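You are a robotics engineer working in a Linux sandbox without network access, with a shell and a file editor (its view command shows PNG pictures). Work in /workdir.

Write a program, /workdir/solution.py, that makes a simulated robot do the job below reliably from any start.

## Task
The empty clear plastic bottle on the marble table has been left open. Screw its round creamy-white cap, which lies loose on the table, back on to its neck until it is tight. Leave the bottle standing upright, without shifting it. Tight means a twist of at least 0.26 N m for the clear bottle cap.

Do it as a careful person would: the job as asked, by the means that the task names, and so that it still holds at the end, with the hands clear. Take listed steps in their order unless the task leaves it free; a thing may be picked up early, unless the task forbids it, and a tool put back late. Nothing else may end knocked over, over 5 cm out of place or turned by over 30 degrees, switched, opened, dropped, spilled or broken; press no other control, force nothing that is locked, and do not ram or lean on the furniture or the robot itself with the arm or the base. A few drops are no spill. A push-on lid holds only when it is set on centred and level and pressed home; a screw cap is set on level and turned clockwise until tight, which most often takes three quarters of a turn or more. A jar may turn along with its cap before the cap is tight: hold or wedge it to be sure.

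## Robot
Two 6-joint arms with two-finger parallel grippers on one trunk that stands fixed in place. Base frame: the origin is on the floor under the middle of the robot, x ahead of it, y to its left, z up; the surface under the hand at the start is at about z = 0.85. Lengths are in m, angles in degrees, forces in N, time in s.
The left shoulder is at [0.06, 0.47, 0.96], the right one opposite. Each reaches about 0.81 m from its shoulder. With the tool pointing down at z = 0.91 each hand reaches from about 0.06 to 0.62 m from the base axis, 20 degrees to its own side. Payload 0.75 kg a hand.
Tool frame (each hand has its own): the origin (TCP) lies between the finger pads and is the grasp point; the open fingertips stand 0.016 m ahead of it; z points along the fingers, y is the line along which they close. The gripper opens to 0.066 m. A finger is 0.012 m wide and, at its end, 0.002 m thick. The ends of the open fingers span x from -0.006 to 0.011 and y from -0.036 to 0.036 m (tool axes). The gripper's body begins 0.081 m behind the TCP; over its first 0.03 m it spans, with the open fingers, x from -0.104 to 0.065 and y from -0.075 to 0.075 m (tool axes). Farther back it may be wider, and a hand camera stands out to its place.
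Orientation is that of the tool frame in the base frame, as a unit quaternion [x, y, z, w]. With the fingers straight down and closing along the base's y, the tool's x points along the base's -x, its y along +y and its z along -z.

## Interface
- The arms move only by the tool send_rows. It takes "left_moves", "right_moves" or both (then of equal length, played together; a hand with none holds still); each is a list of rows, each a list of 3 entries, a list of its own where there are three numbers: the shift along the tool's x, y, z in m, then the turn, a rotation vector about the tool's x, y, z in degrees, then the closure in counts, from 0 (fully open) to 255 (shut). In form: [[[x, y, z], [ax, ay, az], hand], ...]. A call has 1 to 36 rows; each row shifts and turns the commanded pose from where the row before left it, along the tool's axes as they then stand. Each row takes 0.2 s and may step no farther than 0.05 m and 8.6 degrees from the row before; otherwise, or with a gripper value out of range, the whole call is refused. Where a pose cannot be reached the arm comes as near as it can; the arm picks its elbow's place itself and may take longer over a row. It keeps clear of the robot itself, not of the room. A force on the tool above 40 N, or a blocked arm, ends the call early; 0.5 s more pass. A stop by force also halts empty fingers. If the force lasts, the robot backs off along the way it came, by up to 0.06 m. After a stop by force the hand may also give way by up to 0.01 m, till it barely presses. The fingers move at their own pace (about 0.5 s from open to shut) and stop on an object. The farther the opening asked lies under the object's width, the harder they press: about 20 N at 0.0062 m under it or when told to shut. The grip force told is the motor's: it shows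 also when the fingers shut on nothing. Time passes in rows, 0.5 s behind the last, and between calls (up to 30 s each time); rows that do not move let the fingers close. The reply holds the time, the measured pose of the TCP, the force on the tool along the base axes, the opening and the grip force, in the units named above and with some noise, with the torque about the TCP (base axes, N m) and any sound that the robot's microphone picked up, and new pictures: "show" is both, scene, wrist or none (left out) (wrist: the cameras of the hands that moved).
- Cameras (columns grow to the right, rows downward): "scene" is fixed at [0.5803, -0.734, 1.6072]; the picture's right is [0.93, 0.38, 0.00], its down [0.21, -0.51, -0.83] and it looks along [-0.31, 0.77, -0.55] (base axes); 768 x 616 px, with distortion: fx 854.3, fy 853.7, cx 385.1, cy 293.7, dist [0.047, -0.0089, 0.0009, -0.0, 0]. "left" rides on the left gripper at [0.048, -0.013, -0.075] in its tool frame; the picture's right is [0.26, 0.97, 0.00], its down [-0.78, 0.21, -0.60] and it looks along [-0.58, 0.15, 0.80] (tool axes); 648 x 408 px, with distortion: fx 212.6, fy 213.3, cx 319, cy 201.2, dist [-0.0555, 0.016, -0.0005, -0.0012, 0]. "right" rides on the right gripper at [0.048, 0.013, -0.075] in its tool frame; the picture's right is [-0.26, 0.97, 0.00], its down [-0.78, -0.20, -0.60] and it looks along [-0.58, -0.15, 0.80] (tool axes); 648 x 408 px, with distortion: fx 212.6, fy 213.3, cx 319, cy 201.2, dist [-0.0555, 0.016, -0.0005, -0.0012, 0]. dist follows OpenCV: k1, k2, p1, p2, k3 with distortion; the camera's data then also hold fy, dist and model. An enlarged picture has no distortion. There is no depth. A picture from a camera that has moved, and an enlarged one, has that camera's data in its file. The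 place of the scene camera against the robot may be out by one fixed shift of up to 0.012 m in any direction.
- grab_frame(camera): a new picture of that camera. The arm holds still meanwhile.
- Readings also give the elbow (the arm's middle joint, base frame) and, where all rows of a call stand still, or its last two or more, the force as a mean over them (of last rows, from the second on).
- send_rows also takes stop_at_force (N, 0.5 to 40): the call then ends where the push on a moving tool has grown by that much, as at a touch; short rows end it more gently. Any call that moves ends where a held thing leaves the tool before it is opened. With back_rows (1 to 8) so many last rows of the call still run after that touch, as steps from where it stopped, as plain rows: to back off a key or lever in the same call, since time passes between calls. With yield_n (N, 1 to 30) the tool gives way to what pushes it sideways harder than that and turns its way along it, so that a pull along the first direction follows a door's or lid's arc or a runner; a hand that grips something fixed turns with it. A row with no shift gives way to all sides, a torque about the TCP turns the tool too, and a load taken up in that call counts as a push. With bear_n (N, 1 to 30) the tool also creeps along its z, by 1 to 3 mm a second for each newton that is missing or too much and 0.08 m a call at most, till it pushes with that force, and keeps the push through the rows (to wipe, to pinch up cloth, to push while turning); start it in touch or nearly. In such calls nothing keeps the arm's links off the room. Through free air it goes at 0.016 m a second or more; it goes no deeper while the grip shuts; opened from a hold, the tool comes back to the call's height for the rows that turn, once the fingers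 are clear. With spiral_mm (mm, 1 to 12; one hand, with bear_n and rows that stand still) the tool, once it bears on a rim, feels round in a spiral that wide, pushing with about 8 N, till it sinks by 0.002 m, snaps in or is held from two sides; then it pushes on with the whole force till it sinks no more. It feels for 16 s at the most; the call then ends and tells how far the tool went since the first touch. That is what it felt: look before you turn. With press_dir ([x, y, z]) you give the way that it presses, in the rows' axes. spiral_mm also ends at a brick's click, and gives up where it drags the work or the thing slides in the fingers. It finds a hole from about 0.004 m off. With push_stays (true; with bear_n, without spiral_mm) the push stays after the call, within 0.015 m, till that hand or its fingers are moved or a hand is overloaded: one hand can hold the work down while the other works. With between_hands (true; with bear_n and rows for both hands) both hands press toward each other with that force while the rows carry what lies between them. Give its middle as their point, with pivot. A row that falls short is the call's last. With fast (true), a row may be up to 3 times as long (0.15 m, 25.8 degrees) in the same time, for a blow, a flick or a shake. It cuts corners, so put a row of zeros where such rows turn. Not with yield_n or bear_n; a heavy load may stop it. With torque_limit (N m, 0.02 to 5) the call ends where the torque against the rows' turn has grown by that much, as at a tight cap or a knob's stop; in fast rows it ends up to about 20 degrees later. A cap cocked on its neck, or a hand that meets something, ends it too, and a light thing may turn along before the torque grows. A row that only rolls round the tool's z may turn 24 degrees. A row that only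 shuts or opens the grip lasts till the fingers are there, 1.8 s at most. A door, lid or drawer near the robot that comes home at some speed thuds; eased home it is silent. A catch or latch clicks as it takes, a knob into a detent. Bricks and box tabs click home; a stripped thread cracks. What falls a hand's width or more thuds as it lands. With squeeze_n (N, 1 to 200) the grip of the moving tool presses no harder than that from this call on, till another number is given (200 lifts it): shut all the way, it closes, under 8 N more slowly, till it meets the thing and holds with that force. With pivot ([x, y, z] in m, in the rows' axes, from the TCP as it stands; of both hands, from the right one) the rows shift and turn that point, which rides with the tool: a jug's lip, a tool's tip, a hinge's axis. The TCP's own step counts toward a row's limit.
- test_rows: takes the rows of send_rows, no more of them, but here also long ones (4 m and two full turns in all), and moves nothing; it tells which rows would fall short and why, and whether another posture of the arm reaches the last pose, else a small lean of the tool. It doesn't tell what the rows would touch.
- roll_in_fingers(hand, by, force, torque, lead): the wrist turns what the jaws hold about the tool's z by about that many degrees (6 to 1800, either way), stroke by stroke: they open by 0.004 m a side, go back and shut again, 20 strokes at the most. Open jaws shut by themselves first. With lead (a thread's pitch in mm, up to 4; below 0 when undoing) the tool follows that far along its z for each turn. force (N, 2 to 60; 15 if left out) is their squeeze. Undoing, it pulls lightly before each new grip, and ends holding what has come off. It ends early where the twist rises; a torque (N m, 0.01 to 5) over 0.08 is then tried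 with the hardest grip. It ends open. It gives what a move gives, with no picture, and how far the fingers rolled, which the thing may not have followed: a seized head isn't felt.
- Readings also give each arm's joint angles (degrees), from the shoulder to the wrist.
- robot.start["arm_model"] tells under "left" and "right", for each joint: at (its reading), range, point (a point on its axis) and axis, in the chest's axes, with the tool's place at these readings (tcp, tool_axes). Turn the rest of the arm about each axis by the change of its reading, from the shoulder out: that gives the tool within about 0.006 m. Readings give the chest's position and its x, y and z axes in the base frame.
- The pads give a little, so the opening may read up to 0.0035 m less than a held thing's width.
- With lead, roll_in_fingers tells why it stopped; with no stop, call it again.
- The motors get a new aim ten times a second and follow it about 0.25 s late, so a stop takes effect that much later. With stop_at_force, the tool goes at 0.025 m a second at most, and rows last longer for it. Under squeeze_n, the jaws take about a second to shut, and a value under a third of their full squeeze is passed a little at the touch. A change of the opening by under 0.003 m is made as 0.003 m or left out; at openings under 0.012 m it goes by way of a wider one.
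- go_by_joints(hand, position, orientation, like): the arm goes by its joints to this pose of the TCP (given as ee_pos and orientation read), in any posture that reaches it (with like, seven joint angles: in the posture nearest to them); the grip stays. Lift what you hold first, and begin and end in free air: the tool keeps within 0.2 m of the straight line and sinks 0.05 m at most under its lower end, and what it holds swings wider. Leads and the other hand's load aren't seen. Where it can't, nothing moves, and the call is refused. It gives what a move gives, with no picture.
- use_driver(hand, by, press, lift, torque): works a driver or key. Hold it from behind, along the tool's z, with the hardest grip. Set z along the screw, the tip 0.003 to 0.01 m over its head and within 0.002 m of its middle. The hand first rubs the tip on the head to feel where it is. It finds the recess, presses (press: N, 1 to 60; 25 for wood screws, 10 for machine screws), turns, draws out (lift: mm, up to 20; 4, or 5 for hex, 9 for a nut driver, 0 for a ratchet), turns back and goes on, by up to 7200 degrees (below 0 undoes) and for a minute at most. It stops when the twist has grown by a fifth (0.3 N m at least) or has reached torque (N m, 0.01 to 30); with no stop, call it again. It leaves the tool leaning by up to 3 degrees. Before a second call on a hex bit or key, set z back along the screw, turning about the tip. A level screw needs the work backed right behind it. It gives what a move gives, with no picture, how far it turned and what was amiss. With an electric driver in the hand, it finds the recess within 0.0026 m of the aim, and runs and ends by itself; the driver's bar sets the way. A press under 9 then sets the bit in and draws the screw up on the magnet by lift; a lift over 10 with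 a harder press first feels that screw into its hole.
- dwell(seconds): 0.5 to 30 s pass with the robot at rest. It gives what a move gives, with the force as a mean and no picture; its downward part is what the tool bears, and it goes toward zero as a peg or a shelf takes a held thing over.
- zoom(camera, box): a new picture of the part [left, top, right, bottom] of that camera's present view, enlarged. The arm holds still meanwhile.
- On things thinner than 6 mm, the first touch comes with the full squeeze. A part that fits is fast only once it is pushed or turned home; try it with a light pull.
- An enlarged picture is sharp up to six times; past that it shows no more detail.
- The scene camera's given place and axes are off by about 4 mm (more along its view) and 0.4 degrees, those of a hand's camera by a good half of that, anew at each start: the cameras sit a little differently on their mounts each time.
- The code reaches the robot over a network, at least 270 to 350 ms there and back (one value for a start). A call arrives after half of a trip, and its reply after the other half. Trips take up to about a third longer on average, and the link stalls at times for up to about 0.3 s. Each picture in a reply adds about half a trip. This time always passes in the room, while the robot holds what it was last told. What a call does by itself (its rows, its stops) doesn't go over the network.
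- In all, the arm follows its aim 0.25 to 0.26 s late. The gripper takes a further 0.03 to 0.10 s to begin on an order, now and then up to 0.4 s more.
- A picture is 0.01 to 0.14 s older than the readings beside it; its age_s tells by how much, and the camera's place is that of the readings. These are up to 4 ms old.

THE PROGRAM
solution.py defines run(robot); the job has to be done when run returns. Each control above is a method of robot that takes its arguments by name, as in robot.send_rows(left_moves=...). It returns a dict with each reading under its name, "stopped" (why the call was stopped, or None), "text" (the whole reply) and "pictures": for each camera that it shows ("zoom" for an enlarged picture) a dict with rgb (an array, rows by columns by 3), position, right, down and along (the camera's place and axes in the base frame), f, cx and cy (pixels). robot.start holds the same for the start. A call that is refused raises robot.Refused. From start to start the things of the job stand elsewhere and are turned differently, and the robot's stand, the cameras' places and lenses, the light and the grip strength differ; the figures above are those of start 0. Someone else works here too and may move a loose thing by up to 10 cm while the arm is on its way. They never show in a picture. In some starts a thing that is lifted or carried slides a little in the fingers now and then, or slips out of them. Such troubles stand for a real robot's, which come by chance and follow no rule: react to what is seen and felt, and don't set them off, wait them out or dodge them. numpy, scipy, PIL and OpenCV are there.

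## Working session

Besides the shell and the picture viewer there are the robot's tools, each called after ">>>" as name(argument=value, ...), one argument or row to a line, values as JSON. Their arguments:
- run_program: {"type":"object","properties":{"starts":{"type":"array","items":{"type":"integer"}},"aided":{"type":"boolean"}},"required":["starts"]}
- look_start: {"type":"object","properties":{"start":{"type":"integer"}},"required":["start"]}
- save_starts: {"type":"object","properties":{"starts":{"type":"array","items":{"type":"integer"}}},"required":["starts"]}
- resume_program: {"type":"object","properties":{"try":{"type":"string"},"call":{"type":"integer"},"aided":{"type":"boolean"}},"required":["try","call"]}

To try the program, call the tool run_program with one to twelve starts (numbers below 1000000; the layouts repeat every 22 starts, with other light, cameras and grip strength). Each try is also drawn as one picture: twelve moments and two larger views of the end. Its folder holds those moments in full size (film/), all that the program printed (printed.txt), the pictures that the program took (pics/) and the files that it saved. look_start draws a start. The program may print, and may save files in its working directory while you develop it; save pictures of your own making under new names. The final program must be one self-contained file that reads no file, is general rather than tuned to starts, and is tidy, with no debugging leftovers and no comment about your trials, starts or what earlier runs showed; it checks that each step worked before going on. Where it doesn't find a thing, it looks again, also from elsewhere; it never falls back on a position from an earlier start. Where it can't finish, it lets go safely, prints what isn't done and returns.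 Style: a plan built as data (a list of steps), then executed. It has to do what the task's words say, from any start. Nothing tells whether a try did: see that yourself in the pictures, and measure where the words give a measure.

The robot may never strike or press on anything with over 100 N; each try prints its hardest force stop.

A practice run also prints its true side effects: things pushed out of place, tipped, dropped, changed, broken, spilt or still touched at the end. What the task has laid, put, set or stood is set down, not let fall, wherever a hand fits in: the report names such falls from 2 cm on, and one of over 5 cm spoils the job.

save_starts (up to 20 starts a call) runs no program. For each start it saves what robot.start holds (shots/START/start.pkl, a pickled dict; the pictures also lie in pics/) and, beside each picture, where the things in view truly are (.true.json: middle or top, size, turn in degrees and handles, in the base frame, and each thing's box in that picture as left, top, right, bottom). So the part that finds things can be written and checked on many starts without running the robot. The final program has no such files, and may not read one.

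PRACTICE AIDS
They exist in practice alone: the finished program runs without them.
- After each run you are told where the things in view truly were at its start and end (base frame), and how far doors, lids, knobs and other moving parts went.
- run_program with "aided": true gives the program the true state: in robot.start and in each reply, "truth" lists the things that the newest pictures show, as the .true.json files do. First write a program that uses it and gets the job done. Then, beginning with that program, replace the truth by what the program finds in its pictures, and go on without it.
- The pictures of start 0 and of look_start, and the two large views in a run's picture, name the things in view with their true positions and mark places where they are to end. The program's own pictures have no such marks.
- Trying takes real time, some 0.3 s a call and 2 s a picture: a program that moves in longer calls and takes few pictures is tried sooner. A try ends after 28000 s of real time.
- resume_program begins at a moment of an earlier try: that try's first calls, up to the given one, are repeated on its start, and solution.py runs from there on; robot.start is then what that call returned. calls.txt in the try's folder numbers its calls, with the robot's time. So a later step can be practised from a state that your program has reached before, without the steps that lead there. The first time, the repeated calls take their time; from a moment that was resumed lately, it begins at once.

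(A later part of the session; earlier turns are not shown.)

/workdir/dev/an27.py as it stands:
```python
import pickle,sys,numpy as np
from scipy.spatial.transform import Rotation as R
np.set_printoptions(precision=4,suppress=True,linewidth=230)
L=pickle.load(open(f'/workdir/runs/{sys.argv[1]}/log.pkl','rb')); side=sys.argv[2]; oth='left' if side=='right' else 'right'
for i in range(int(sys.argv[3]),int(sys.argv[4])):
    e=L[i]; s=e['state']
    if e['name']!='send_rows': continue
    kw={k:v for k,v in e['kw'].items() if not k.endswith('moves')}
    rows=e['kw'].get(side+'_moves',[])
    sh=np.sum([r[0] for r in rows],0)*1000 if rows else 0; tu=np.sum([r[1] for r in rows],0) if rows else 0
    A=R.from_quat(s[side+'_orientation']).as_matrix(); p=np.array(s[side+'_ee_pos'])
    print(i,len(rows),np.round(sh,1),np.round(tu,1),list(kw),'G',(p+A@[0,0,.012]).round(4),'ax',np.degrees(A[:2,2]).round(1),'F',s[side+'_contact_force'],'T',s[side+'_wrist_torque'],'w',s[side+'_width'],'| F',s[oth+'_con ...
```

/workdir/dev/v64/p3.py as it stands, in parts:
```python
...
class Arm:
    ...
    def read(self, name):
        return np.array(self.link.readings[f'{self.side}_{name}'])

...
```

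View /workdir/runs/065_start145/film.png

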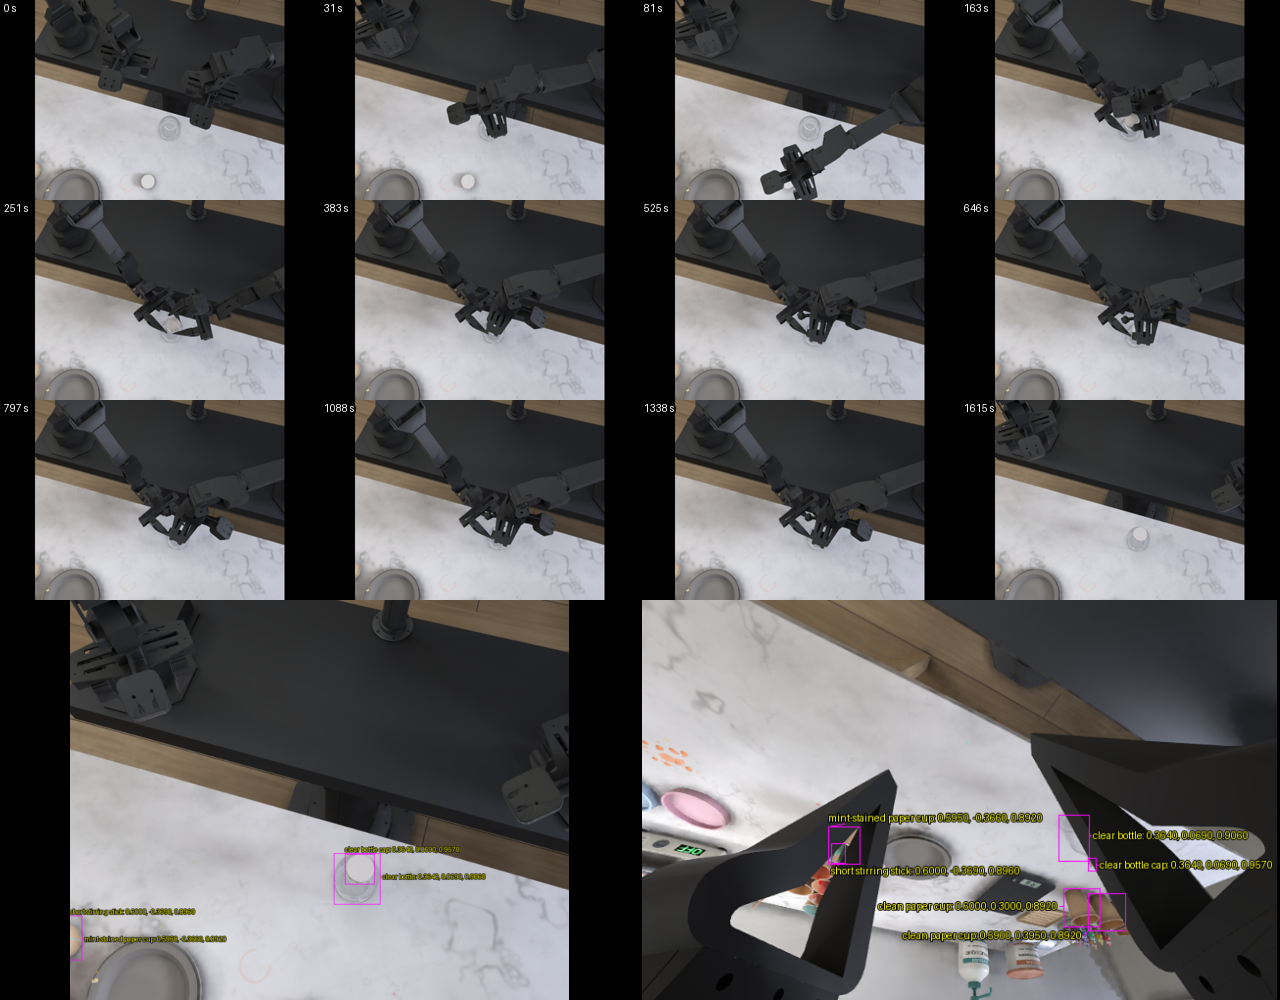

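```bash
cd /workdir; grep -v settle runs/065_start145/log.txt | sed -n 151,215p | cut -c1-330; grep -E 'sank' runs/065_start145/log.txt | cut -c150-; python dev/an27.py 065_start145 left 101 232
```

```text
[195] spiral
[196]   # send_rows stopped in row 10 (left hand): it sank and bears again, or is held from two sides; the commanded pose is now the measured one ['the left tool went since the first touch: [0.0013, 0.0, -0.0017]']
[198] fit cap left 0.67 [0.3397 0.0458 0.9522] [ 3.  -2.8] 
[198] carried [0.0006 0.0004 0.0028] [-58.4133  -0.2779]
[200] fit bottle neck 0.32 [0.3369 0.0483 0.8484] [ 1.2 -1.6] 
[200] T miss [ 1.  -0.  -8.2] piv -58  
[200] T released 
[200] KEEP k9
[200] == screw the cap tight 235.9
[202] stroke 0 106.34377026098596 -53.656229739014044
[203] T holder open [0.3514 0.0324 0.9288] 0.0655 
[208] T before grip 
[209] T light grip 0.0544 
[211] T pressed 0.054 [0.3444 0.0299 0.9266] [-2.9 -3.  11.3] 
[212]   # send_rows None ["left hand out of reach, approached as far as the arm can: row 1 (row 1: the arm can't take that pose from this posture; short by 0.001 m and 4.0 degrees)"]
[214] fit cap left 0.45 [0.3385 0.0491 0.9585] [-1.4  3.1] 
[215]   # send_rows None ['left hand out of reach, approached as far as the arm can: row 21 (row 21: joint 4 at its end (1 is at the shoulder); short by 0.0 m and 8.0 degrees)']
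[216]   # send_rows None ['left hand out of reach, approached as far as the arm can: row 1 (row 1: joint 4 at its end (1 is at the shoulder); short by 0.007 m and 4.0 degrees)']
[217]   # send_rows None ['left hand out of reach, approached as far as the arm can: row 1 (row 1: joint 4 at its end (1 is at the shoulder); short by 0.007 m and 4.0 degrees)']
[218]   # send_rows None ['left hand out of reach, approached as far as the arm can: row 1 (row 1: joint 4 at its end (1 is at the shoulder); short by 0.008 m and 4.0 degrees)']
[219]   # send_rows None ['left hand out of reach, approached as far as the arm can: row 1 (row 1: joint 4 at its end (1 is at the shoulder); short by 0.007 m and 4.0 degrees)']
[220]   # send_rows None ['left hand out of reach, approached as far as the arm can: row 1 (row 1: joint 4 at its end (1 is at the shoulder); short by 0.007 m and 4.0 degrees)']
[221]   # send_rows None ['left hand out of reach, approached as far as the arm can: row 2 (row 2: joint 4 at its end (1 is at the shoulder); short by 0.015 m and 5.0 degrees)']
[222]   # send_rows None ['left hand out of reach, approached as far as the arm can: row 1 (row 1: joint 4 at its end (1 is at the shoulder); short by 0.008 m and 3.0 degrees)']
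[223]   # send_rows None ['left hand out of reach, approached as far as the arm can: row 1 (row 1: joint 4 at its end (1 is at the shoulder); short by 0.008 m and 3.0 degrees)']
[223] T before regrip 
[224] FAILED the fingers did not get the cap on the neck
[224] T  
[224] == screw the cap tight 272.3
[226] stroke 0 106.34377026098596 -53.656229739014044
[227] T holder open [0.3511 0.025  0.9469] 0.0659 
[230] T before grip 
[231] T light grip 0.0533 
[233] T pressed 0.0525 [0.3437 0.0331 0.9272] [ -5.9 -14.6  15.5] 
[234]   # send_rows None ['left hand out of reach, approached as far as the arm can: row 1 (row 1: joint 4 at its end (1 is at the shoulder); short by 0.009 m and 5.0 degrees)']
[236] fit cap left 0.67 [0.3277 0.0549 0.9561] [ 3.3 -2.3] 
[237]   # send_rows None ['left hand out of reach, approached as far as the arm can: row 2 (row 2: joint 4 at its end (1 is at the shoulder); short by 0.006 m and 4.0 degrees)']
[238]   # send_rows None ['left hand out of reach, approached as far as the arm can: row 1 (row 1: joint 4 at its end (1 is at the shoulder); short by 0.005 m and 5.0 degrees)']
[239]   # send_rows None ['left hand out of reach, approached as far as the arm can: row 1 (row 1: joint 4 at its end (1 is at the shoulder); short by 0.003 m and 5.0 degrees)']
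[240]   # send_rows None ['left hand out of reach, approached as far as the arm can: row 1 (row 1: joint 4 at its end (1 is at the shoulder); short by 0.004 m and 5.0 degrees)']
[241]   # send_rows None ['left hand out of reach, approached as far as the arm can: row 1 (row 1: joint 4 at its end (1 is at the shoulder); short by 0.004 m and 5.0 degrees)']
[242]   # send_rows None ['left hand out of reach, approached as far as the arm can: row 1 (row 1: joint 4 at its end (1 is at the shoulder); short by 0.003 m and 5.0 degrees)']
[243]   # send_rows None ['left hand out of reach, approached as far as the arm can: row 1 (row 1: joint 4 at its end (1 is at the shoulder); short by 0.004 m and 5.0 degrees)']
[244]   # send_rows None ['left hand out of reach, approached as far as the arm can: row 1 (row 1: joint 4 at its end (1 is at the shoulder); short by 0.005 m and 5.0 degrees)']
[245]   # send_rows None ['left hand out of reach, approached as far as the arm can: row 1 (row 1: joint 4 at its end (1 is at the shoulder); short by 0.004 m and 5.0 degrees)']
[245] T before regrip 
[247] T turned 24 torque 0.07 twist 0.00 holder -0.1 w0.0522 
[248]   # send_rows None ['left hand out of reach, approached as far as the arm can: row 1 (row 1: joint 4 at its end (1 is at the shoulder); short by 0.0 m and 2.0 degrees)']
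[248] T turned 27 torque 0.08 twist 0.00 holder 0.02 w0.0522 
[249]   # send_rows None ['left hand out of reach, approached as far as the arm can: row 1 (row 1: joint 4 at its end (1 is at the shoulder); short by 0.0 m and 6.0 degrees)']
[249] T turned 27 torque 0.13 twist 0.06 holder -0.02 w0.0522 
[250]   # send_rows None ['left hand out of reach, approached as far as the arm can: row 1 (row 1: joint 4 at its end (1 is at the shoulder); short by 0.0 m and 6.0 degrees)']
[250] T turned 27 torque 0.11 twist 0.01 holder -0.05 w0.0522 
[251]   # send_rows None ['left hand out of reach, approached as far as the arm can: row 1 (row 1: joint 4 at its end (1 is at the shoulder); short by 0.0 m and 6.0 degrees)']
[251] T turned 27 torque 0.07 twist -0.01 holder -0.06 w0.0522 
[252]   # send_rows None ['left hand out of reach, approached as far as the arm can: row 1 (row 1: joint 4 at its end (1 is at the shoulder); short by 0.0 m and 6.0 degrees)']
[252] T turned 27 torque 0.05 twist -0.02 holder -0.05 w0.0522 
[253]   # send_rows None ['left hand out of reach, approached as far as the arm can: row 1 (row 1: joint 4 at its end (1 is at the shoulder); short by 0.0 m and 6.0 degrees)']
[253] T turned 27 torque 0.04 twist -0.03 holder -0.05 w0.0522 
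[254]   # send_rows None ['left hand out of reach, approached as far as the arm can: row 1 (row 1: joint 4 at its end (1 is at the shoulder); short by 0.0 m and 6.0 degrees)']
[254] T turned 27 torque 0.06 twist -0.01 holder -0.1 w0.0522 
[255]   # send_rows None ['left hand out of reach, approached as far as the arm can: row 1 (row 1: joint 4 at its end (1 is at the shoulder); short by 0.0 m and 6.0 degrees)']
[255] T turned 27 torque 0.07 twist -0.00 holder -0.08 w0.0522 
[256]   # send_rows None ['left hand out of reach, approached as far as the arm can: row 1 (row 1: joint 4 at its end (1 is at the shoulder); short by 0.0 m and 6.0 degrees)']
[256] T turned 27 torque 0.10 twist 0.03 holder -0.08 w0.0522 
he left tool went since the first touch: [0.0005, -0.0005, -0.0056]']
he left tool went since the first touch: [0.0024, 0.0002, -0.0073]']
he left tool went since the first touch: [0.0013, 0.0, -0.0017]']
102 4 [14.2  1.3 11.8] [ 1.6 -1.5 -0.9] [] G [0.3334 0.0202 0.9707] ax [ 11.7 -22.3] F [9.9, -16.9, 3.7] T [0.45, 0.12, -0.02] w 0.0429 | F [-3.9, -8.1, 12.7] 0.03
103 2 [-4.9  1.3 -6.5] [ 0.  -0.7 -0.2] [] G [0.3338 0.0211 0.971 ] ax [ 11.6 -22.3] F [3.7, -7.1, -3.5] T [0.13, 0.01, -0.06] w 0.0429 | F [-4.2, -7.6, 12.4] -0.01
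104 2 [-1.   0.3 -2.5] [-0.2 -0.2  0.1] [] G [0.3337 0.0221 0.9734] ax [ 11.7 -22.3] F [0.5, -1.9, -9.7] T [-0.26, -0.3, 0.0] w 0.0429 | F [-3.2, -7.3, 12.5] -0.03
105 2 [ 4.6 -0.1  9.3] [0.1 0.8 0.2] [] G [0.3344 0.0209 0.9743] ax [ 11.7 -22.6] F [0.3, -1.3, -1.1] T [0.04, 0.01, 0.0] w 0.0429 | F [-3.2, -7.6, 13.2] 0.02
110 2 [ 4.3  3.1 -3.5] [-0.3  0.5  0.1] [] G [0.3345 0.0242 0.971 ] ax [ 11.8 -22. ] F [9.2, -15.1, 1.5] T [0.04, 0.16, 0.0] w 0.0429 | F [-2.1, -4.9, 13.1] 0.03
111 2 [-8.3 -0.5 -6.3] [ 0.4 -1.2 -0.2] [] G [0.3354 0.0236 0.9744] ax [ 11.6 -22.3] F [-1.9, 0.8, -8.6] T [-0.31, -0.3, 0.02] w 0.0429 | F [-2.0, -4.5, 12.8] -0.01
112 2 [ 3.3 -1.1  8.5] [-0.2  0.7 -0.1] [] G [0.336  0.0224 0.9754] ax [ 12.  -22.5] F [-4.4, 8.1, -4.9] T [-0.36, -0.14, 0.02] w 0.0429 | F [-2.0, -3.6, 13.1] 0.03
113 2 [ 1.2 -0.4 -0.2] [0.2 0.4 0.5] [] G [0.3356 0.0228 0.9753] ax [ 11.8 -22.3] F [-4.1, 5.4, -5.3] T [-0.26, -0.31, 0.03] w 0.0429 | F [-2.2, -5.0, 13.7] 0.01
118 12 [ 8.   0.6 16.3] [ 0.1  0.8 -0.1] [] G [0.3363 0.0211 0.9717] ax [ 12.1 -23. ] F [1.1, -1.9, 8.5] T [0.52, 0.21, -0.04] w 0.0429 | F [-1.7, -3.6, 13.1] 0.03
123 10 [0. 0. 0.] [0. 0. 0.] ['bear_n', 'press_dir', 'spiral_mm'] G [0.3369 0.0201 0.9656] ax [ 12.2 -23.3] F [1.0, -1.0, 3.1] T [0.36, 0.27, 0.03] w 0.0429 | F [-0.3, 0.1, 0.5] 0.06
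129 7 [ -9.    0.9 -26.8] [-0.2 -0.4 -0.2] [] G [0.3347 0.0235 0.9758] ax [ 11.7 -22.3] F [1.6, -3.7, -10.3] T [-0.43, -0.21, 0.0] w 0.0429 | F [-0.6, 1.8, -0.8] -0.1
130 0 0 0 ['squeeze_n'] G [0.3347 0.024  0.9782] ax [ 11.9 -22.5] F [1.3, -3.1, -8.6] T [-0.4, -0.15, 0.03] w 0.0429 | F [-4.9, -8.6, 1.8] -0.13
131 0 0 0 [] G [0.3352 0.0241 0.9789] ax [ 12.  -22.4] F [2.0, -2.6, -7.1] T [-0.37, -0.12, 0.01] w 0.0429 | F [4.8, 8.9, -2.6] 0.05
132 0 0 0 [] G [0.3352 0.0241 0.9793] ax [ 11.9 -22.4] F [2.8, -3.1, -7.4] T [-0.32, -0.11, 0.02] w 0.0429 | F [0.7, 1.7, -1.9] -0.01
133 0 0 0 ['squeeze_n'] G [0.3353 0.024  0.9802] ax [ 12.  -22.5] F [3.2, -3.9, -7.0] T [-0.31, -0.08, 0.03] w 0.0429 | F [-0.6, -1.1, 0.5] 0.11
134 0 0 0 ['pivot'] G [0.3354 0.0239 0.9809] ax [ 12.  -22.5] F [2.4, -5.5, -5.1] T [-0.3, -0.12, 0.02] w 0.0429 | F [-6.5, -10.7, 13.1] -0.14
135 0 0 0 ['squeeze_n'] G [0.3355 0.0238 0.9814] ax [ 12.  -22.6] F [3.0, -4.6, -5.1] T [-0.24, -0.07, 0.0] w 0.0429 | F [-7.2, -10.7, 15.1] -0.16
136 4 [ 6.4 -0.5  3.5] [  0.  -17.3  -0. ] [] G [0.3357 0.0239 0.9793] ax [ 19.7 -34.3] F [8.8, -15.2, -0.3] T [0.42, 0.18, -0.04] w 0.0429 | F [-6.7, -11.0, 15.4] -0.11
137 2 [ 9.4  0.3 14.2] [-0.   1.4  0.1] [] G [0.3364 0.0214 0.9811] ax [ 19.8 -35. ] F [-1.5, 0.2, 6.0] T [0.41, 0.2, -0.03] w 0.0429 | F [-6.1, -9.0, 14.5] -0.1
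138 2 [-2.   0.8  0.8] [-0.2  0.3 -0.4] [] G [0.3368 0.0229 0.977 ] ax [ 19.8 -34.3] F [-8.2, 13.0, -2.7] T [-0.38, -0.18, 0.05] w 0.0429 | F [-5.3, -8.1, 14.9] -0.12
143 3 [ -2.5   1.3 -11.9] [ 0.2 -1.4 -0.1] [] G [0.3362 0.0262 0.9728] ax [ 19.5 -34.4] F [8.2, -11.7, -1.3] T [0.28, 0.27, -0.02] w 0.0429 | F [-3.9, -7.0, 15.6] -0.08
144 2 [-8.8 -1.  -5.3] [-0.1 -0.7  0.6] [] G [0.3369 0.0261 0.9779] ax [ 19.8 -34.4] F [0.4, -1.9, -8.2] T [-0.11, -0.11, 0.02] w 0.0429 | F [-4.7, -6.6, 15.1] -0.08
145 2 [ 8.  -1.2  6.6] [ 0.2  1.3 -0.5] [] G [0.3358 0.0256 0.9786] ax [ 19.7 -34.5] F [3.6, -2.1, -3.1] T [0.05, 0.1, 0.02] w 0.0429 | F [-4.1, -5.5, 15.0] -0.06
150 12 [13.   1.8 13. ] [-0.1  0.8  0.5] [] G [0.3363 0.024  0.9755] ax [ 19.8 -35.1] F [-3.5, 2.9, 4.3] T [-0.21, -0.24, 0.05] w 0.0429 | F [-3.0, -3.5, 13.7] -0.1
155 10 [0. 0. 0.] [0. 0. 0.] ['bear_n', 'press_dir', 'spiral_mm'] G [0.3391 0.0239 0.9678] ax [ 20.  -35.1] F [0.2, -0.8, 3.7] T [0.44, 0.26, -0.09] w 0.0425 | F [-0.4, -0.6, 0.3] 0.06
160 7 [-17.4  -1.2 -23.2] [-0.1 -0.6  0. ] [] G [0.3357 0.0277 0.9811] ax [ 19.6 -34.4] F [0.5, -0.8, -10.0] T [-0.34, -0.19, 0.05] w 0.0425 | F [0.3, -0.3, -0.1] 0.04
161 0 0 0 ['squeeze_n'] G [0.336  0.0273 0.982 ] ax [ 19.7 -34.4] F [0.7, -3.0, -7.8] T [-0.18, -0.14, 0.03] w 0.0425 | F [-5.0, -8.4, 1.0] -0.07
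162 0 0 0 [] G [0.3361 0.0271 0.9828] ax [ 19.7 -34.4] F [2.6, -3.3, -7.8] T [-0.15, -0.17, 0.02] w 0.0425 | F [5.5, 9.7, -5.9] 0.02
163 0 0 0 ['squeeze_n'] G [0.3362 0.027  0.9832] ax [ 19.7 -34.4] F [2.2, -3.5, -6.4] T [-0.18, -0.15, 0.0] w 0.0425 | F [-3.6, -6.6, 0.7] -0.08
164 0 0 0 ['pivot'] G [0.3361 0.027  0.9841] ax [ 19.7 -34.5] F [2.4, -5.3, -6.8] T [-0.14, -0.1, 0.02] w 0.0425 | F [-7.2, -13.5, 13.7] -0.01
165 0 0 0 ['squeeze_n'] G [0.3363 0.0268 0.9844] ax [ 19.8 -34.6] F [2.2, -4.3, -5.7] T [-0.12, -0.1, 0.07] w 0.0425 | F [-4.9, -11.2, 15.9] 0.02
166 3 [7.9 2.1 8.2] [ -0.5 -11.9  -0.4] [] G [0.3394 0.0247 0.9777] ax [ 24.4 -40.7] F [9.9, -12.2, -1.5] T [0.33, 0.25, -0.19] w 0.0425 | F [-4.8, -9.4, 15.7] -0.07
167 2 [1.1 0.2 4.3] [ 0.1  0.1 -0.2] [] G [0.3395 0.0241 0.9784] ax [ 24.6 -40.8] F [-0.5, -0.6, -0.7] T [0.33, 0.22, -0.18] w 0.0425 | F [-4.8, -7.2, 15.3] -0.06
172 3 [  5.7   7.  -10.4] [0.3 0.  0.1] [] G [0.3413 0.034  0.9762] ax [ 24.3 -40.9] F [8.1, -14.2, -4.5] T [-0.04, -0.36, 0.24] w 0.0425 | F [-3.7, -5.8, 15.1] -0.07
173 2 [1.6 1.5 4.2] [-0.2  0.3  0. ] [] G [0.3423 0.034  0.9779] ax [ 24.4 -41.1] F [0.4, -4.2, -0.9] T [-0.01, -0.27, 0.21] w 0.0425 | F [-2.1, -5.7, 15.0] -0.09
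174 2 [ 1.6 -0.4 -0.3] [-0.1  0.5  0.1] [] G [0.3428 0.0344 0.9778] ax [ 24.3 -41.2] F [5.4, -7.6, -3.3] T [-0.07, -0.1, 0.2] w 0.0425 | F [-3.0, -5.2, 15.4] -0.1
175 2 [1.1 0.3 0.1] [-0.4  0.3 -0.1] [] G [0.343  0.0354 0.9766] ax [ 24.5 -40.9] F [7.4, -7.1, -2.2] T [0.05, 0.33, -0.26] w 0.0425 | F [-3.3, -4.2, 15.0] -0.06
176 2 [ 1.4 -1.7  0.1] [0.2 0.2 0.1] [] G [0.3416 0.0348 0.976 ] ax [ 24.6 -40.9] F [5.3, -5.7, -2.1] T [0.01, 0.1, 0.01] w 0.0425 | F [-2.6, -5.3, 14.2] -0.06
177 2 [1.1 0.3 0.1] [ 0.3  0.1 -0.1] [] G [0.3408 0.0351 0.9752] ax [ 24.3 -40.9] F [4.9, -7.5, -3.0] T [-0.12, -0.21, 0.33] w 0.0425 | F [-2.6, -4.0, 15.8] -0.04
178 2 [-1.9  1.8 -0.3] [-0.3 -0.6  0.1] [] G [0.3419 0.0361 0.9749] ax [ 24.4 -40.8] F [6.5, -6.0, -1.5] T [0.09, 0.29, -0.27] w 0.0425 | F [-2.2, -3.4, 14.7] -0.08
179 2 [-1.3 -0.8 -0. ] [ 0.  -0.4  0.1] [] G [0.342  0.0361 0.9751] ax [ 24.5 -40.8] F [2.4, -2.4, -1.5] T [-0.04, 0.02, 0.07] w 0.0425 | F [-1.6, -3.5, 15.0] -0.06
180 2 [-1.5  0.1 -0.2] [ 0.1 -0.4 -0. ] [] G [0.3414 0.0354 0.976 ] ax [ 24.5 -40.9] F [1.9, -3.8, -0.9] T [0.03, -0.05, -0.04] w 0.0425 | F [-2.1, -3.0, 14.1] -0.06
185 2 [-0.1  0.3 -6.6] [ 0.3 -0.1  0. ] [] G [0.3404 0.0378 0.9756] ax [ 24.4 -41. ] F [8.2, -13.9, -5.1] T [-0.03, -0.32, 0.26] w 0.0425 | F [-1.1, -2.3, 14.0] -0.06
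186 2 [1.2 1.9 4.2] [-0.3  0.2  0. ] [] G [0.3417 0.0389 0.9765] ax [ 24.5 -41.1] F [-0.3, -3.1, -0.3] T [0.02, -0.32, 0.24] w 0.0425 | F [-0.4, -2.7, 14.7] -0.1
191 12 [16.7  0.3 10.7] [-0.1  1.6  0. ] [] G [0.3436 0.0372 0.9721] ax [ 24.5 -41.3] F [0.6, -1.3, 3.4] T [-0.03, 0.11, 0.1] w 0.0425 | F [-0.1, -0.9, 13.6] -0.12
196 10 [0. 0. 0.] [0. 0. 0.] ['bear_n', 'press_dir', 'spiral_mm'] G [0.3439 0.0381 0.9559] ax [ 24.9 -41.4] F [-0.1, 2.8, 1.0] T [-0.04, 0.12, -0.16] w 0.0422 | F [-0.9, -0.2, -0.4] 0.03
201 1 [-2.6  0.1 -2.1] [-0.  -0.3  0. ] ['squeeze_n'] G [0.3443 0.0382 0.9562] ax [ 25.  -41.3] F [2.5, -5.4, -2.5] T [-0.04, 0.03, 0.05] w 0.057 | F [0.9, -0.3, 1.0] 0.03
202 3 [-22.3   0.3 -13.9] [-0.2 -1.2  0.1] [] G [0.3435 0.0404 0.9712] ax [ 24.9 -41.4] F [2.6, -0.3, -3.3] T [-0.27, 0.08, -0.25] w 0.057 | F [0.5, 0.4, 0.1] 0.04
203 0 0 0 ['squeeze_n'] G [0.344  0.0402 0.9726] ax [ 25.  -41.4] F [4.1, -1.8, -2.4] T [-0.15, 0.05, -0.23] w 0.057 | F [-4.2, -6.9, 3.7] 0.12
204 0 0 0 [] G [0.3444 0.04   0.9732] ax [ 25.1 -41.4] F [3.6, -3.0, -3.7] T [-0.14, 0.03, -0.18] w 0.057 | F [7.2, 10.8, -6.9] 0.12
205 0 0 0 [] G [0.3445 0.0399 0.9737] ax [ 25.1 -41.4] F [3.7, -2.8, -1.8] T [-0.15, 0.06, -0.2] w 0.057 | F [5.3, 11.3, -9.0] -0.02
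206 0 0 0 [] G [0.3446 0.0399 0.9742] ax [ 25.2 -41.5] F [3.6, -2.6, -3.6] T [-0.16, 0.05, -0.2] w 0.057 | F [1.6, 4.4, -1.5] -0.03
207 0 0 0 [] G [0.3447 0.0398 0.9747] ax [ 25.2 -41.5] F [3.6, -3.7, -2.8] T [-0.11, 0.07, -0.11] w 0.057 | F [2.2, 4.1, 0.2] -0.04
208 0 0 0 [] G [0.3447 0.0399 0.9752] ax [ 25.2 -41.6] F [3.3, -3.9, -3.2] T [-0.1, 0.06, -0.13] w 0.057 | F [0.9, 0.9, -0.4] -0.02
209 0 0 0 ['squeeze_n'] G [0.345  0.0397 0.9758] ax [ 25.2 -41.6] F [5.0, -3.8, -2.9] T [-0.12, 0.05, -0.11] w 0.057 | F [1.6, 5.1, 0.1] -0.08
210 0 0 0 ['pivot'] G [0.3451 0.0397 0.9761] ax [ 25.3 -41.5] F [4.0, -4.6, -3.0] T [-0.13, 0.07, -0.06] w 0.057 | F [-6.8, -11.0, 12.8] 0.01
211 0 0 0 ['squeeze_n'] G [0.3453 0.0395 0.9767] ax [ 25.4 -41.5] F [3.6, -4.2, -3.2] T [-0.12, 0.04, -0.09] w 0.057 | F [-2.9, -3.0, 11.3] 0.02
212 22 [ 5.3 -0.1  3.2] [ -77.5    9.  -144.4] [] G [0.3468 0.041  0.9764] ax [ 26.4 -40.5] F [2.6, 3.3, -2.1] T [-0.23, 0.01, -0.33] w 0.057 | F [-2.7, -2.6, 10.7] 0.06
215 22 [3.5 3.1 4.4] [ -75.     7.6 -141.5] [] G [0.3603 0.0652 0.9797] ax [8.2 0.8] F [-6.5, 31.7, -4.1] T [0.04, -0.56, -0.47] w 0.0551 | F [-7.3, -13.5, 16.0] -0.04
216 3 [12.1 24.5 10.9] [-7.7  0.7 -6.1] [] G [0.3602 0.0654 0.9797] ax [7.9 1.3] F [-4.4, 34.8, -2.3] T [-0.09, -0.3, -0.51] w 0.0548 | F [-7.3, -15.0, 16.5] 0.11
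217 3 [12.5 23.8 10.8] [-7.5  1.6 -4.4] [] G [0.3603 0.0651 0.9798] ax [7.9 1.2] F [2.6, 30.6, 4.9] T [0.34, 0.19, -0.42] w 0.0544 | F [-7.0, -15.9, 17.6] 0.12
218 3 [10.2 24.8 13.1] [-7.6  1.1 -2.8] [] G [0.3603 0.0637 0.9799] ax [7.9 1.1] F [1.9, 37.6, 6.5] T [0.1, 0.35, -0.5] w 0.0544 | F [-6.4, -16.5, 16.7] 0.05
219 3 [ 7.2 25.3 15.3] [-7.7  0.7 -1.4] [] G [0.3606 0.0635 0.98  ] ax [8.1 1.1] F [9.3, 33.4, 13.1] T [0.32, 0.58, -0.46] w 0.054 | F [-6.8, -15.8, 17.9] 0.12
220 3 [ 6.4 25.7 15.3] [-7.8  0.6  0.2] [] G [0.3619 0.0619 0.9803] ax [8.5 0.7] F [13.5, 30.2, 18.0] T [0.17, 0.45, -0.46] w 0.054 | F [-5.7, -15.4, 17.7] -0.05
221 3 [ 4.2 26.5 15.4] [-8.1  0.2  1.1] [] G [0.362  0.0633 0.9797] ax [7.3 0.1] F [7.4, 0.2, 9.2] T [-0.14, -0.24, -0.17] w 0.0555 | F [-1.5, -1.6, 0.6] 0.06
222 3 [ 4.9 28.1 15.8] [-6.8 -0.4  1.1] [] G [0.3609 0.0638 0.9794] ax [7.1 0.1] F [15.7, -6.2, 17.7] T [0.25, 0.2, -0.1] w 0.0548 | F [-2.2, -3.9, 0.2] 0.0
223 3 [ 6.1 27.  15.6] [-6.6 -0.2  1.9] [] G [0.3601 0.0635 0.9793] ax [7.2 0.2] F [14.9, 0.3, 18.9] T [-0.17, 0.42, -0.13] w 0.0544 | F [-3.5, -4.8, 0.2] 0.09
224 1 [-0.6 -0.2 -3.5] [ 0.1  0.3 -0. ] ['squeeze_n'] G [0.3435 0.053  0.9752] ax [ 6.2 -0.1] F [9.7, -9.0, 14.7] T [0.25, 0.29, 0.03] w 0.0 | F [-1.7, -4.6, -0.5] 0.0
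225 1 [ 0.8 -1.9 -9.1] [ 0.4  1.2 -0. ] ['squeeze_n'] G [0.3562 0.0618 0.9804] ax [7.6 0.3] F [9.4, 4.1, 6.5] T [0.05, -0.18, -0.09] w 0.0555 | F [-3.9, -4.5, 3.0] 0.12
226 2 [  1.4  -1.1 -13.1] [-0.2 -0.3  0.3] [] G [0.338  0.0506 0.991 ] ax [ 6.  -0.5] F [-10.5, 18.2, -7.4] T [-0.26, -0.29, -0.08] w 0.0573 | F [-3.3, -4.1, 3.1] -0.11
227 0 0 0 ['pivot'] G [0.3381 0.0504 0.9912] ax [ 6.  -0.6] F [-10.1, 16.6, -6.2] T [-0.31, -0.28, -0.02] w 0.0573 | F [5.7, 12.7, -9.4] -0.02
228 0 0 0 [] G [0.3382 0.0501 0.9916] ax [ 6.  -0.6] F [-7.3, 13.3, -5.0] T [-0.18, -0.24, -0.02] w 0.0573 | F [-4.1, -9.8, 4.2] 0.0
229 0 0 0 [] G [0.3382 0.05   0.9917] ax [ 6.  -0.6] F [-9.9, 17.2, -7.4] T [-0.27, -0.28, 0.0] w 0.0573 | F [-4.7, -11.4, 7.4] -0.06
230 0 0 0 [] G [0.3383 0.0498 0.9919] ax [ 6.  -0.6] F [-8.9, 15.7, -5.3] T [-0.29, -0.27, 0.0] w 0.0573 | F [-0.7, -4.5, -1.0] 0.01
231 0 0 0 ['squeeze_n'] G [0.3383 0.0497 0.992 ] ax [ 6.  -0.6] F [-8.3, 14.6, -5.6] T [-0.24, -0.22, -0.04] w 0.0573 | F [-0.8, -2.2, 0.5] 0.0
```

```bash
cd /workdir; grep -v settle runs/065_start150/log.txt | sed -n '/set the cap on the neck/,$p' | head -50 | cut -c1-230;  python dev/an27.py 065_start150 right 108 140
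```

```text
[91] == set the cap on the neck 132.1
[93] fit cap right 0.63 [ 0.4083 -0.0898  0.9877] [0.6 2. ] 
[93] carried [ 0.0083 -0.0004  0.0094] [-30.9091   0.7057]
[95] fit bottle view 0.33 [ 0.4046 -0.0756  0.8465] [ 0.  -0.2] 
[103] fit cap right 0.68 [ 0.4056 -0.0764  0.9626] [-0.1 -0.5] 
[103] carried [ 0.008  -0.0008  0.0092] [-30.3133  -0.3244]
[105] fit bottle neck 0.33 [ 0.4053 -0.0747  0.8459] [-0.1  0.1] 
[105] T miss [ 0.4 -2.   4.8] piv -30  
[109] fit cap right 0.67 [ 0.4042 -0.0747  0.9627] [-0.2 -0.4] 
[109] carried [ 0.0086 -0.0005  0.0093] [-30.5589  -0.3328]
[111] fit bottle neck 0.32 [ 0.4049 -0.0745  0.8467] [-0.2  0.1] 
[111] T miss [-0.4 -0.5  4. ] piv -31  
[112] down
[114] fit cap right 0.67 [ 0.4046 -0.0748  0.9548] [-1.2  0.8] 
[114] carried [ 0.0083 -0.0005  0.0097] [-30.5974   1.2774]
[116] fit bottle neck 0.29 [ 0.4051 -0.0732  0.8461] [-0.2 -0.4] 
[116] T miss [-0.3 -0.8 -3.3] piv -31  
[119] fit cap right 0.68 [ 0.4051 -0.0728  0.9498] [0.8 0.4] 
[119] carried [ 0.0078 -0.0004  0.0091] [-32.3152   0.0238]
[121] fit bottle neck 0.29 [ 0.4068 -0.0719  0.8466] [-0.8 -0.6] 
[121] T miss [-0.2  0.1 -8.8] piv -32  
[121] T released 
[121] KEEP k9
[121] == screw the cap tight 158.9
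[123] stroke 0 43.4282227938407 -116.5717772061593
[126] fit cap right 0.66 [ 0.4109 -0.0801  0.9473] [-1.6 -0.7] 
[128]   # send_rows stopped in row 3 (right hand): the force on the tool passed its limit at 40 N (the readings are from after the stop); the commanded pose is now the measured one []
[128] FAILED the right hand was stopped on its way
[128] T  
[128] == screw the cap tight 170.2
[130] stroke 0 43.4282227938407 -116.5717772061593
[131] T holder open [ 0.4154 -0.0777  0.9352] 0.0655 
[133] T before grip 
[134] T light grip 0.054 
[136] T pressed 0.0533 [ 0.4145 -0.0768  0.9358] [-6.7 14.2 11.4] 
[139] fit cap right 0.66 [ 0.4109 -0.0826  0.9474] [-1.5 -1. ] 
[143] T before regrip 
[145] T turned 24 torque 0.08 twist 0.00 holder -0.1 w0.0533 
[146] T turned 48 torque 0.14 twist 0.03 holder -0.07 w0.0533 
[147] T turned 72 torque 0.10 twist 0.00 holder -0.07 w0.0533 
[148] T turned 96 torque 0.11 twist 0.00 holder -0.11 w0.0532 
[149] T turned 120 torque 0.11 twist 0.00 holder 0.01 w0.0532 
[150] T turned 144 torque 0.11 twist 0.00 holder -0.07 w0.0532 
[151] T turned 160 torque 0.07 twist -0.04 holder 0.0 w0.0532 
[156] fit cap right 0.66 [ 0.4135 -0.0824  0.9459] [-1.  -1.3] 
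[158] T before regrip 
[160] T turned 184 torque 0.10 twist -0.01 holder 0.03 w0.0531 
[161] T turned 208 torque 0.07 twist -0.03 holder 0.04 w0.0531 
[162] T turned 232 torque 0.16 twist 0.05 holder -0.07 w0.0531 
[163] T turned 235 torque 0.07 twist -0.03 holder 0.04 w0.0531 
112 12 [ 9.4 -0.5 15.9] [-0.1  1.   0.3] [] G [ 0.4106 -0.0689  0.9652] ax [24.2 18.1] F [0.4, 1.3, 5.1] T [-0.04, 0.05, -0.02] w 0.0419 | F [-0.2, -0.2, 11.7] 0.08
117 12 [0. 0. 0.] [0. 0. 0.] ['bear_n', 'press_dir'] G [ 0.4114 -0.0672  0.9595] ax [24.4 18.7] F [1.3, 3.8, 13.4] T [-0.27, 0.77, -0.1] w 0.0417 | F [0.2, -0.6, 11.2] -0.04
122 1 [0. 0. 0.] [0. 0. 0.] ['squeeze_n'] G [ 0.4115 -0.069   0.9536] ax [24.3 18.1] F [1.1, 3.5, 5.5] T [-0.27, 0.29, -0.1] w 0.0567 | F [2.8, -2.3, 10.8] 0.12
123 3 [-20.1   0.2 -29.4] [-0.  -2.1  0.5] [] G [ 0.4098 -0.0686  0.9659] ax [24.  18.1] F [0.6, -0.5, -9.1] T [0.33, -0.23, 0.06] w 0.0567 | F [1.6, -0.8, 11.3] 0.07
124 6 [ 4.6 -0.2  4.8] [ 1.5 32.3  4.9] [] G [ 0.4057 -0.0714  0.9763] ax [ 5.9 -4.3] F [-16.4, -18.8, -7.9] T [0.24, -0.36, 0.08] w 0.0567 | F [1.6, -1.8, 11.0] 0.08
127 4 [  4.4 -11.5  10.8] [-0.1 -0.6  0. ] [] G [ 0.4065 -0.0742  0.9712] ax [ 6.3 -3. ] F [9.4, 20.6, 14.7] T [-0.49, 0.23, -0.09] w 0.0561 | F [4.1, -3.5, 11.1] 0.09
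128 3 [ 1.4 -9.5 30.6] [1.1 3.2 0.1] [] G [ 0.4071 -0.0741  0.9714] ax [ 6.5 -2.5] F [6.4, 8.5, 7.0] T [-0.2, 0.06, -0.06] w 0.0566 | F [0.4, -0.7, 0.9] 0.04
129 1 [-0.3  0.1 -3.7] [-0.1 -0.5  0. ] ['squeeze_n'] G [ 0.407  -0.0741  0.9716] ax [ 6.5 -2.5] F [1.4, 1.9, -0.6] T [0.3, -0.21, 0.07] w 0.0567 | F [0.6, -1.3, 1.3] 0.03
130 2 [ -1.6   0.4 -10.9] [ 0.1  0.5 -0.3] [] G [ 0.4067 -0.074   0.9884] ax [ 6.4 -2.4] F [-14.3, -18.0, -8.4] T [0.24, -0.31, 0.05] w 0.0567 | F [0.6, -1.0, -0.7] 0.01
131 0 0 0 ['squeeze_n'] G [ 0.4068 -0.0737  0.9898] ax [ 6.4 -2.4] F [-13.5, -18.3, -8.2] T [0.26, -0.33, -0.01] w 0.0567 | F [-2.4, 3.1, 2.5] 0.1
132 0 0 0 [] G [ 0.4068 -0.0735  0.99  ] ax [ 6.4 -2.4] F [-12.0, -16.3, -7.0] T [0.23, -0.29, 0.0] w 0.0567 | F [8.3, -13.4, -6.2] 0.06
133 0 0 0 [] G [ 0.4068 -0.0734  0.9901] ax [ 6.4 -2.4] F [-10.8, -15.2, -5.8] T [0.21, -0.28, -0.04] w 0.0567 | F [-0.5, 3.1, 2.5] -0.13
134 0 0 0 ['squeeze_n'] G [ 0.4069 -0.0733  0.9901] ax [ 6.5 -2.4] F [-9.8, -13.5, -4.7] T [0.17, -0.27, -0.04] w 0.0567 | F [-2.5, 3.7, 3.0] 0.02
135 0 0 0 ['pivot'] G [ 0.4069 -0.0732  0.9901] ax [ 6.5 -2.4] F [-8.7, -12.4, -4.8] T [0.17, -0.24, 0.0] w 0.0567 | F [-8.2, 13.4, 12.2] -0.09
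136 0 0 0 ['squeeze_n'] G [ 0.4069 -0.0731  0.9901] ax [ 6.5 -2.4] F [-8.4, -11.0, -4.5] T [0.19, -0.22, 0.0] w 0.0567 | F [-6.7, 14.2, 11.4] 0.06
137 3 [ 3.  -9.4 21.1] [1.  2.6 1. ] [] G [ 0.4118 -0.0821  0.9741] ax [ 5.5 -4.5] F [2.8, 4.7, 6.6] T [-0.25, 0.34, -0.05] w 0.0567 | F [-4.6, 10.5, 11.3] 0.09
```

```bash
cd /workdir; cat > dev/an35.py <<'E'
import glob,re,sys,numpy as np,pickle
for d in sorted(glob.glob('runs/0*')):
    if not (sys.argv[1]<=d[5:8]<=sys.argv[2]): continue
    try: T=open(d+'/log.txt').read().split('\n')
    except: continue
    o=[];side=None;cap=None
    for l in T:
        if ' fit cap ' in l:
            side=l.split()[3]; m=re.findall(r'\[([^\]]*)\]',l); cap=np.array(m[1].split(),float)
        if ' carried ' in l: car=np.array(re.findall(r'\[([^\]]*)\]',l)[1].split(),float)
        if 'T miss' in l:
            m=np.array(l.split('miss [')[1].split(']')[0].split(),float); piv=int(l.split('piv')[1].split()[0])
            sh=np.array([.06,.47 if side=='left' else -.47]); u=cap[:2]-sh; u/=np.linalg.norm(u); v=np.array([-u[1],u[0]])
            o.append(f'({m[:2]@u:.1f},{m[:2]@v:.1f},{m[2]:.0f}|{-piv})')
        if l.endswith('] down'): o=o[:-1] if 0 else o; o.append('v')
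        if l.endswith('] spiral'): o.append('@')
        if 'T released' in l: break
    # keep only the last hover view before each v
    out=[x for i,x in enumerate(o) if x in 'v@' or (i+1<len(o) and o[i+1] in 'v@') or (i>0 and o[i-1] in 'v@') or (i>1 and o[i-2]=='v')]
    if out: print(d[5:].replace('start',''),f'z{car[2]*1000:.0f}',''.join(out), 'OOR' if any('out of reach' in l for l in T) else '')
E
python dev/an35.py 040 065
```

```text
047_20 z5 (0.3,-0.6,4|23)v(-0.5,-0.5,-6|23)(-0.0,0.1,-9|25) 
047_21 z11 (-1.7,-0.9,2|16)v(1.3,1.3,-3|15)@(0.2,-1.5,-4|19)(-0.7,0.2,4|19)v(1.1,-1.1,-5|19)(2.0,-1.1,-6|19)(0.6,-0.5,4|19)v(1.6,-1.1,-6|21)(0.4,-0.7,-4|21)(0.2,0.6,6|22)v(3.8,0.7,2|24)(3.7,-0.2,2|26)(-1.9,0.2,9|24)v(0.4,-0.8,-1|25)@(6.4,-0.8,-3|32) 
048_16 z9 (-0.5,0.2,2|14)v(0.2,1.6,2|15)@(0.5,-0.2,-10|15) 
048_21 z10 (-0.4,0.6,3|16)v(0.4,-1.2,-4|16)(-0.1,0.3,-8|18) 
048_3 z5 (-0.4,-0.8,4|14)v(-0.5,-0.1,-3|13)(0.8,-0.4,-10|15) OOR
048_5 z5 (0.6,0.0,3|7)v(3.2,0.1,0|8)@(2.4,-0.1,-7|18) 
048_6 z6 (0.6,-0.2,3|13)v(3.0,0.3,0|15)@(2.8,-0.1,-5|27)(0.6,-0.4,4|27)v(-1.1,-0.3,-3|27)@(-0.7,-0.3,-6|32) 
052_10 z2 (1.1,0.3,4|10)v(-0.3,-0.1,-2|11)@(-0.8,0.2,-7|14) 
052_20 z6 (-0.6,-0.4,4|19)v(0.8,-1.1,-4|19)(-0.2,-0.1,-8|21) 
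052_3 z9 (-0.5,-0.2,5|10)v(1.4,-0.9,-0|10)@(1.1,-0.1,-10|10) 
052_6 z6 (-0.9,-0.0,5|14)v(0.7,-0.0,-2|16)@(0.1,-0.0,-8|17) 
055_20 z8 (-0.6,0.1,7|23)v(-0.8,-0.2,-5|23)(0.1,0.3,-9|25) 
055_21 z12 (-0.1,-0.0,6|15)v(1.5,-0.2,-4|16)(0.3,0.1,-8|18) 
055_3 z8 (-0.5,-0.6,5|13)v(-0.7,0.0,-1|13)@(0.6,-0.1,-9|16) 
055_6 z10 (-0.6,0.8,6|9)v(0.4,-1.0,-3|9)@(-0.3,-0.3,-7|12) 
056_16 z9 (-0.1,0.4,3|27)v(-1.3,-0.9,-1|27)@(-0.1,-0.1,-9|30) OOR
056_21 z11 (-0.5,0.2,4|15)v(1.2,0.0,-4|15)(0.4,-0.1,-9|18) 
056_6 z9 (0.0,0.3,5|13)v(0.5,-1.5,-6|13)(0.4,-0.1,-8|15) 
057_111 z5 (-0.0,-0.1,5|4)v(1.1,0.2,-4|4)(0.7,-0.6,-10|6) 
057_116 z7 (0.2,0.2,4|24)v(-0.4,0.1,-7|23)(-0.9,0.2,-7|25) 
057_117 z11 (0.2,-0.3,3|19)v(0.7,0.4,-2|19)@(1.2,-0.2,-10|21) 
057_118 z8 (0.3,-0.9,4|21)v(4.0,-0.9,1|27)(4.3,-0.6,-2|28)(-0.4,0.2,4|25)v(-1.2,-0.8,-6|25)(0.2,0.0,-9|29) 
057_119 z3 (-0.2,0.6,3|29)v(0.0,-0.4,-6|29)(0.7,-0.4,-10|30) 
057_120 z8 (0.7,-0.7,3|27)v(-1.2,-0.0,-6|27)(0.0,0.2,-8|28) 
059_121 z7 (0.1,-0.1,7|6)v(-1.9,1.1,2|6)@(-0.3,-0.1,-6|9) 
059_122 z3 (-0.0,-0.4,3|8)v(-0.9,-0.6,-6|9)(0.5,0.1,-9|9) OOR
059_128 z4 (0.5,-0.4,3|30)v(-0.2,-1.6,-5|31)(-0.1,-0.1,-8|32) 
059_130 z0 (-0.2,0.2,5|18)v(-0.2,-0.1,2|18)@(0.6,0.0,-10|19) 
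060_130 z2 (-0.6,0.2,3|31)v(0.2,-0.0,-9|31)(0.1,0.0,-8|31) 
062_121 z7 (-0.1,0.7,4|6)v(-0.5,0.1,-1|7)@(0.4,-0.5,-7|8) 
062_122 z4 (-0.1,-1.0,4|8)v(-1.8,-0.7,-5|8)(0.2,-0.0,-8|11) 
062_127 z9 (0.1,-0.1,4|14)v(-0.5,-0.5,-6|14)(0.4,-0.2,-9|16) 
062_128 z7 (-0.3,0.4,4|27)v(1.4,-2.5,1|27)@(0.6,-0.0,-9|30) 
062_130 z1 (-1.0,-0.4,5|12)v(-1.1,-0.5,-6|13)(0.5,0.4,-9|12) 
063_121 z8 (-1.1,0.2,5|15)v(0.0,-0.6,-1|16)@(0.4,-0.1,-8|18) 
063_130 z4 (0.2,0.3,2|13)v(0.3,-0.7,-3|13)@(0.2,-0.6,-8|16) 
063_16 z7 (-0.7,0.1,5|12)v(-0.6,-0.8,-6|12)(-0.5,-0.2,-6|14) 
063_6 z8 (1.0,0.1,4|13)v(-0.9,-0.0,-4|14)(0.1,0.2,-8|16) 
064_132 z8 (0.3,0.9,5|2)v(1.2,0.5,-4|3)(0.6,0.3,-10|1) 
064_133 z10 (-0.6,-0.1,2|11)v(-1.0,0.7,-2|11)@(0.3,0.1,-6|14) 
064_134 z5 (0.4,0.0,4|33)v(-2.7,-0.1,-3|33)(-2.3,0.5,-4|34)(-1.0,0.5,4|34)v(-0.6,-1.5,-1|34)@(-1.9,0.5,-6|38)(1.0,-0.3,4|35)v(2.2,-0.8,3|35)@(-0.1,-0.1,-7|39) 
064_135 z11 (-0.6,-0.4,3|22)v(-0.3,-1.1,-4|22)(0.5,-0.2,-9|23) 
064_136 z4 (0.8,-0.3,4|5)v(0.0,-0.9,-2|5)@(0.1,0.1,-7|6) 
064_137 z4 (-0.8,0.3,4|10)v(-0.5,-0.4,-0|12)@(-0.1,0.0,-7|13) 
064_138 z5 (-0.2,-0.2,4|22)v(-0.7,0.1,-3|22)(0.4,-0.0,-9|23) 
064_139 z1 (0.4,0.5,4|17)v(-0.5,0.6,-3|17)(0.8,-0.2,-10|17) 
064_140 z8 (0.6,-0.4,3|14)v(0.3,0.6,-5|14)(0.7,0.1,-10|15) 
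064_141 z4 (0.3,0.4,4|30)v(-0.4,-1.4,-5|30)(0.5,0.0,-9|32) 
064_142 z7 (-0.7,-0.6,4|14)v(-1.3,-0.1,-1|14)@(-0.3,0.2,-7|17) 
065_143 z9 (-0.1,0.0,5|8)v(0.4,-0.5,-6|7)(0.1,-0.3,-6|7) 
065_144 z8 (0.2,1.1,4|7)v(-0.0,0.1,-3|7)(0.6,0.3,-10|8) 
065_145 z3 (0.8,-0.2,4|21)v(2.4,-0.5,1|22)@(4.0,-0.6,-5|41)(0.4,-0.9,5|41)v(1.3,-1.7,2|41)@(1.3,-0.6,-6|53)(-0.8,-0.3,5|55)v(3.0,-0.0,2|55)@(0.6,0.8,-8|58) OOR
065_146 z2 (-0.2,-0.1,4|29)v(-1.3,0.5,-5|30)(0.3,0.1,-9|31) 
065_147 z2 (-0.6,1.0,6|20)v(-0.9,0.1,-0|20)@(-0.9,0.3,-6|24)(1.5,-0.8,-0|21)v(1.7,-0.1,-3|21)@(-0.2,0.5,-6|28) 
065_148 z7 (0.1,0.1,5|16)v(0.1,-0.6,-1|17)@(0.6,-0.3,-10|20) 
065_149 z9 (-0.1,0.1,4|15)v(0.1,-0.6,-5|15)(0.5,-0.2,-9|16) 
065_150 z9 (-0.6,-0.0,4|31)v(-0.8,-0.3,-3|31)(-0.1,0.2,-9|32) 
065_151 z13 (-0.4,-0.1,4|14)v(-0.0,1.2,-2|15)@(0.4,-0.2,-8|19) 
065_152 z6 (0.6,-0.2,2|16)v(0.0,-0.1,-7|16)(0.8,0.2,-8|17) 
065_153 z10 (0.5,0.4,1|18)v(0.9,0.6,-4|17)(0.5,-0.2,-9|21) 
```

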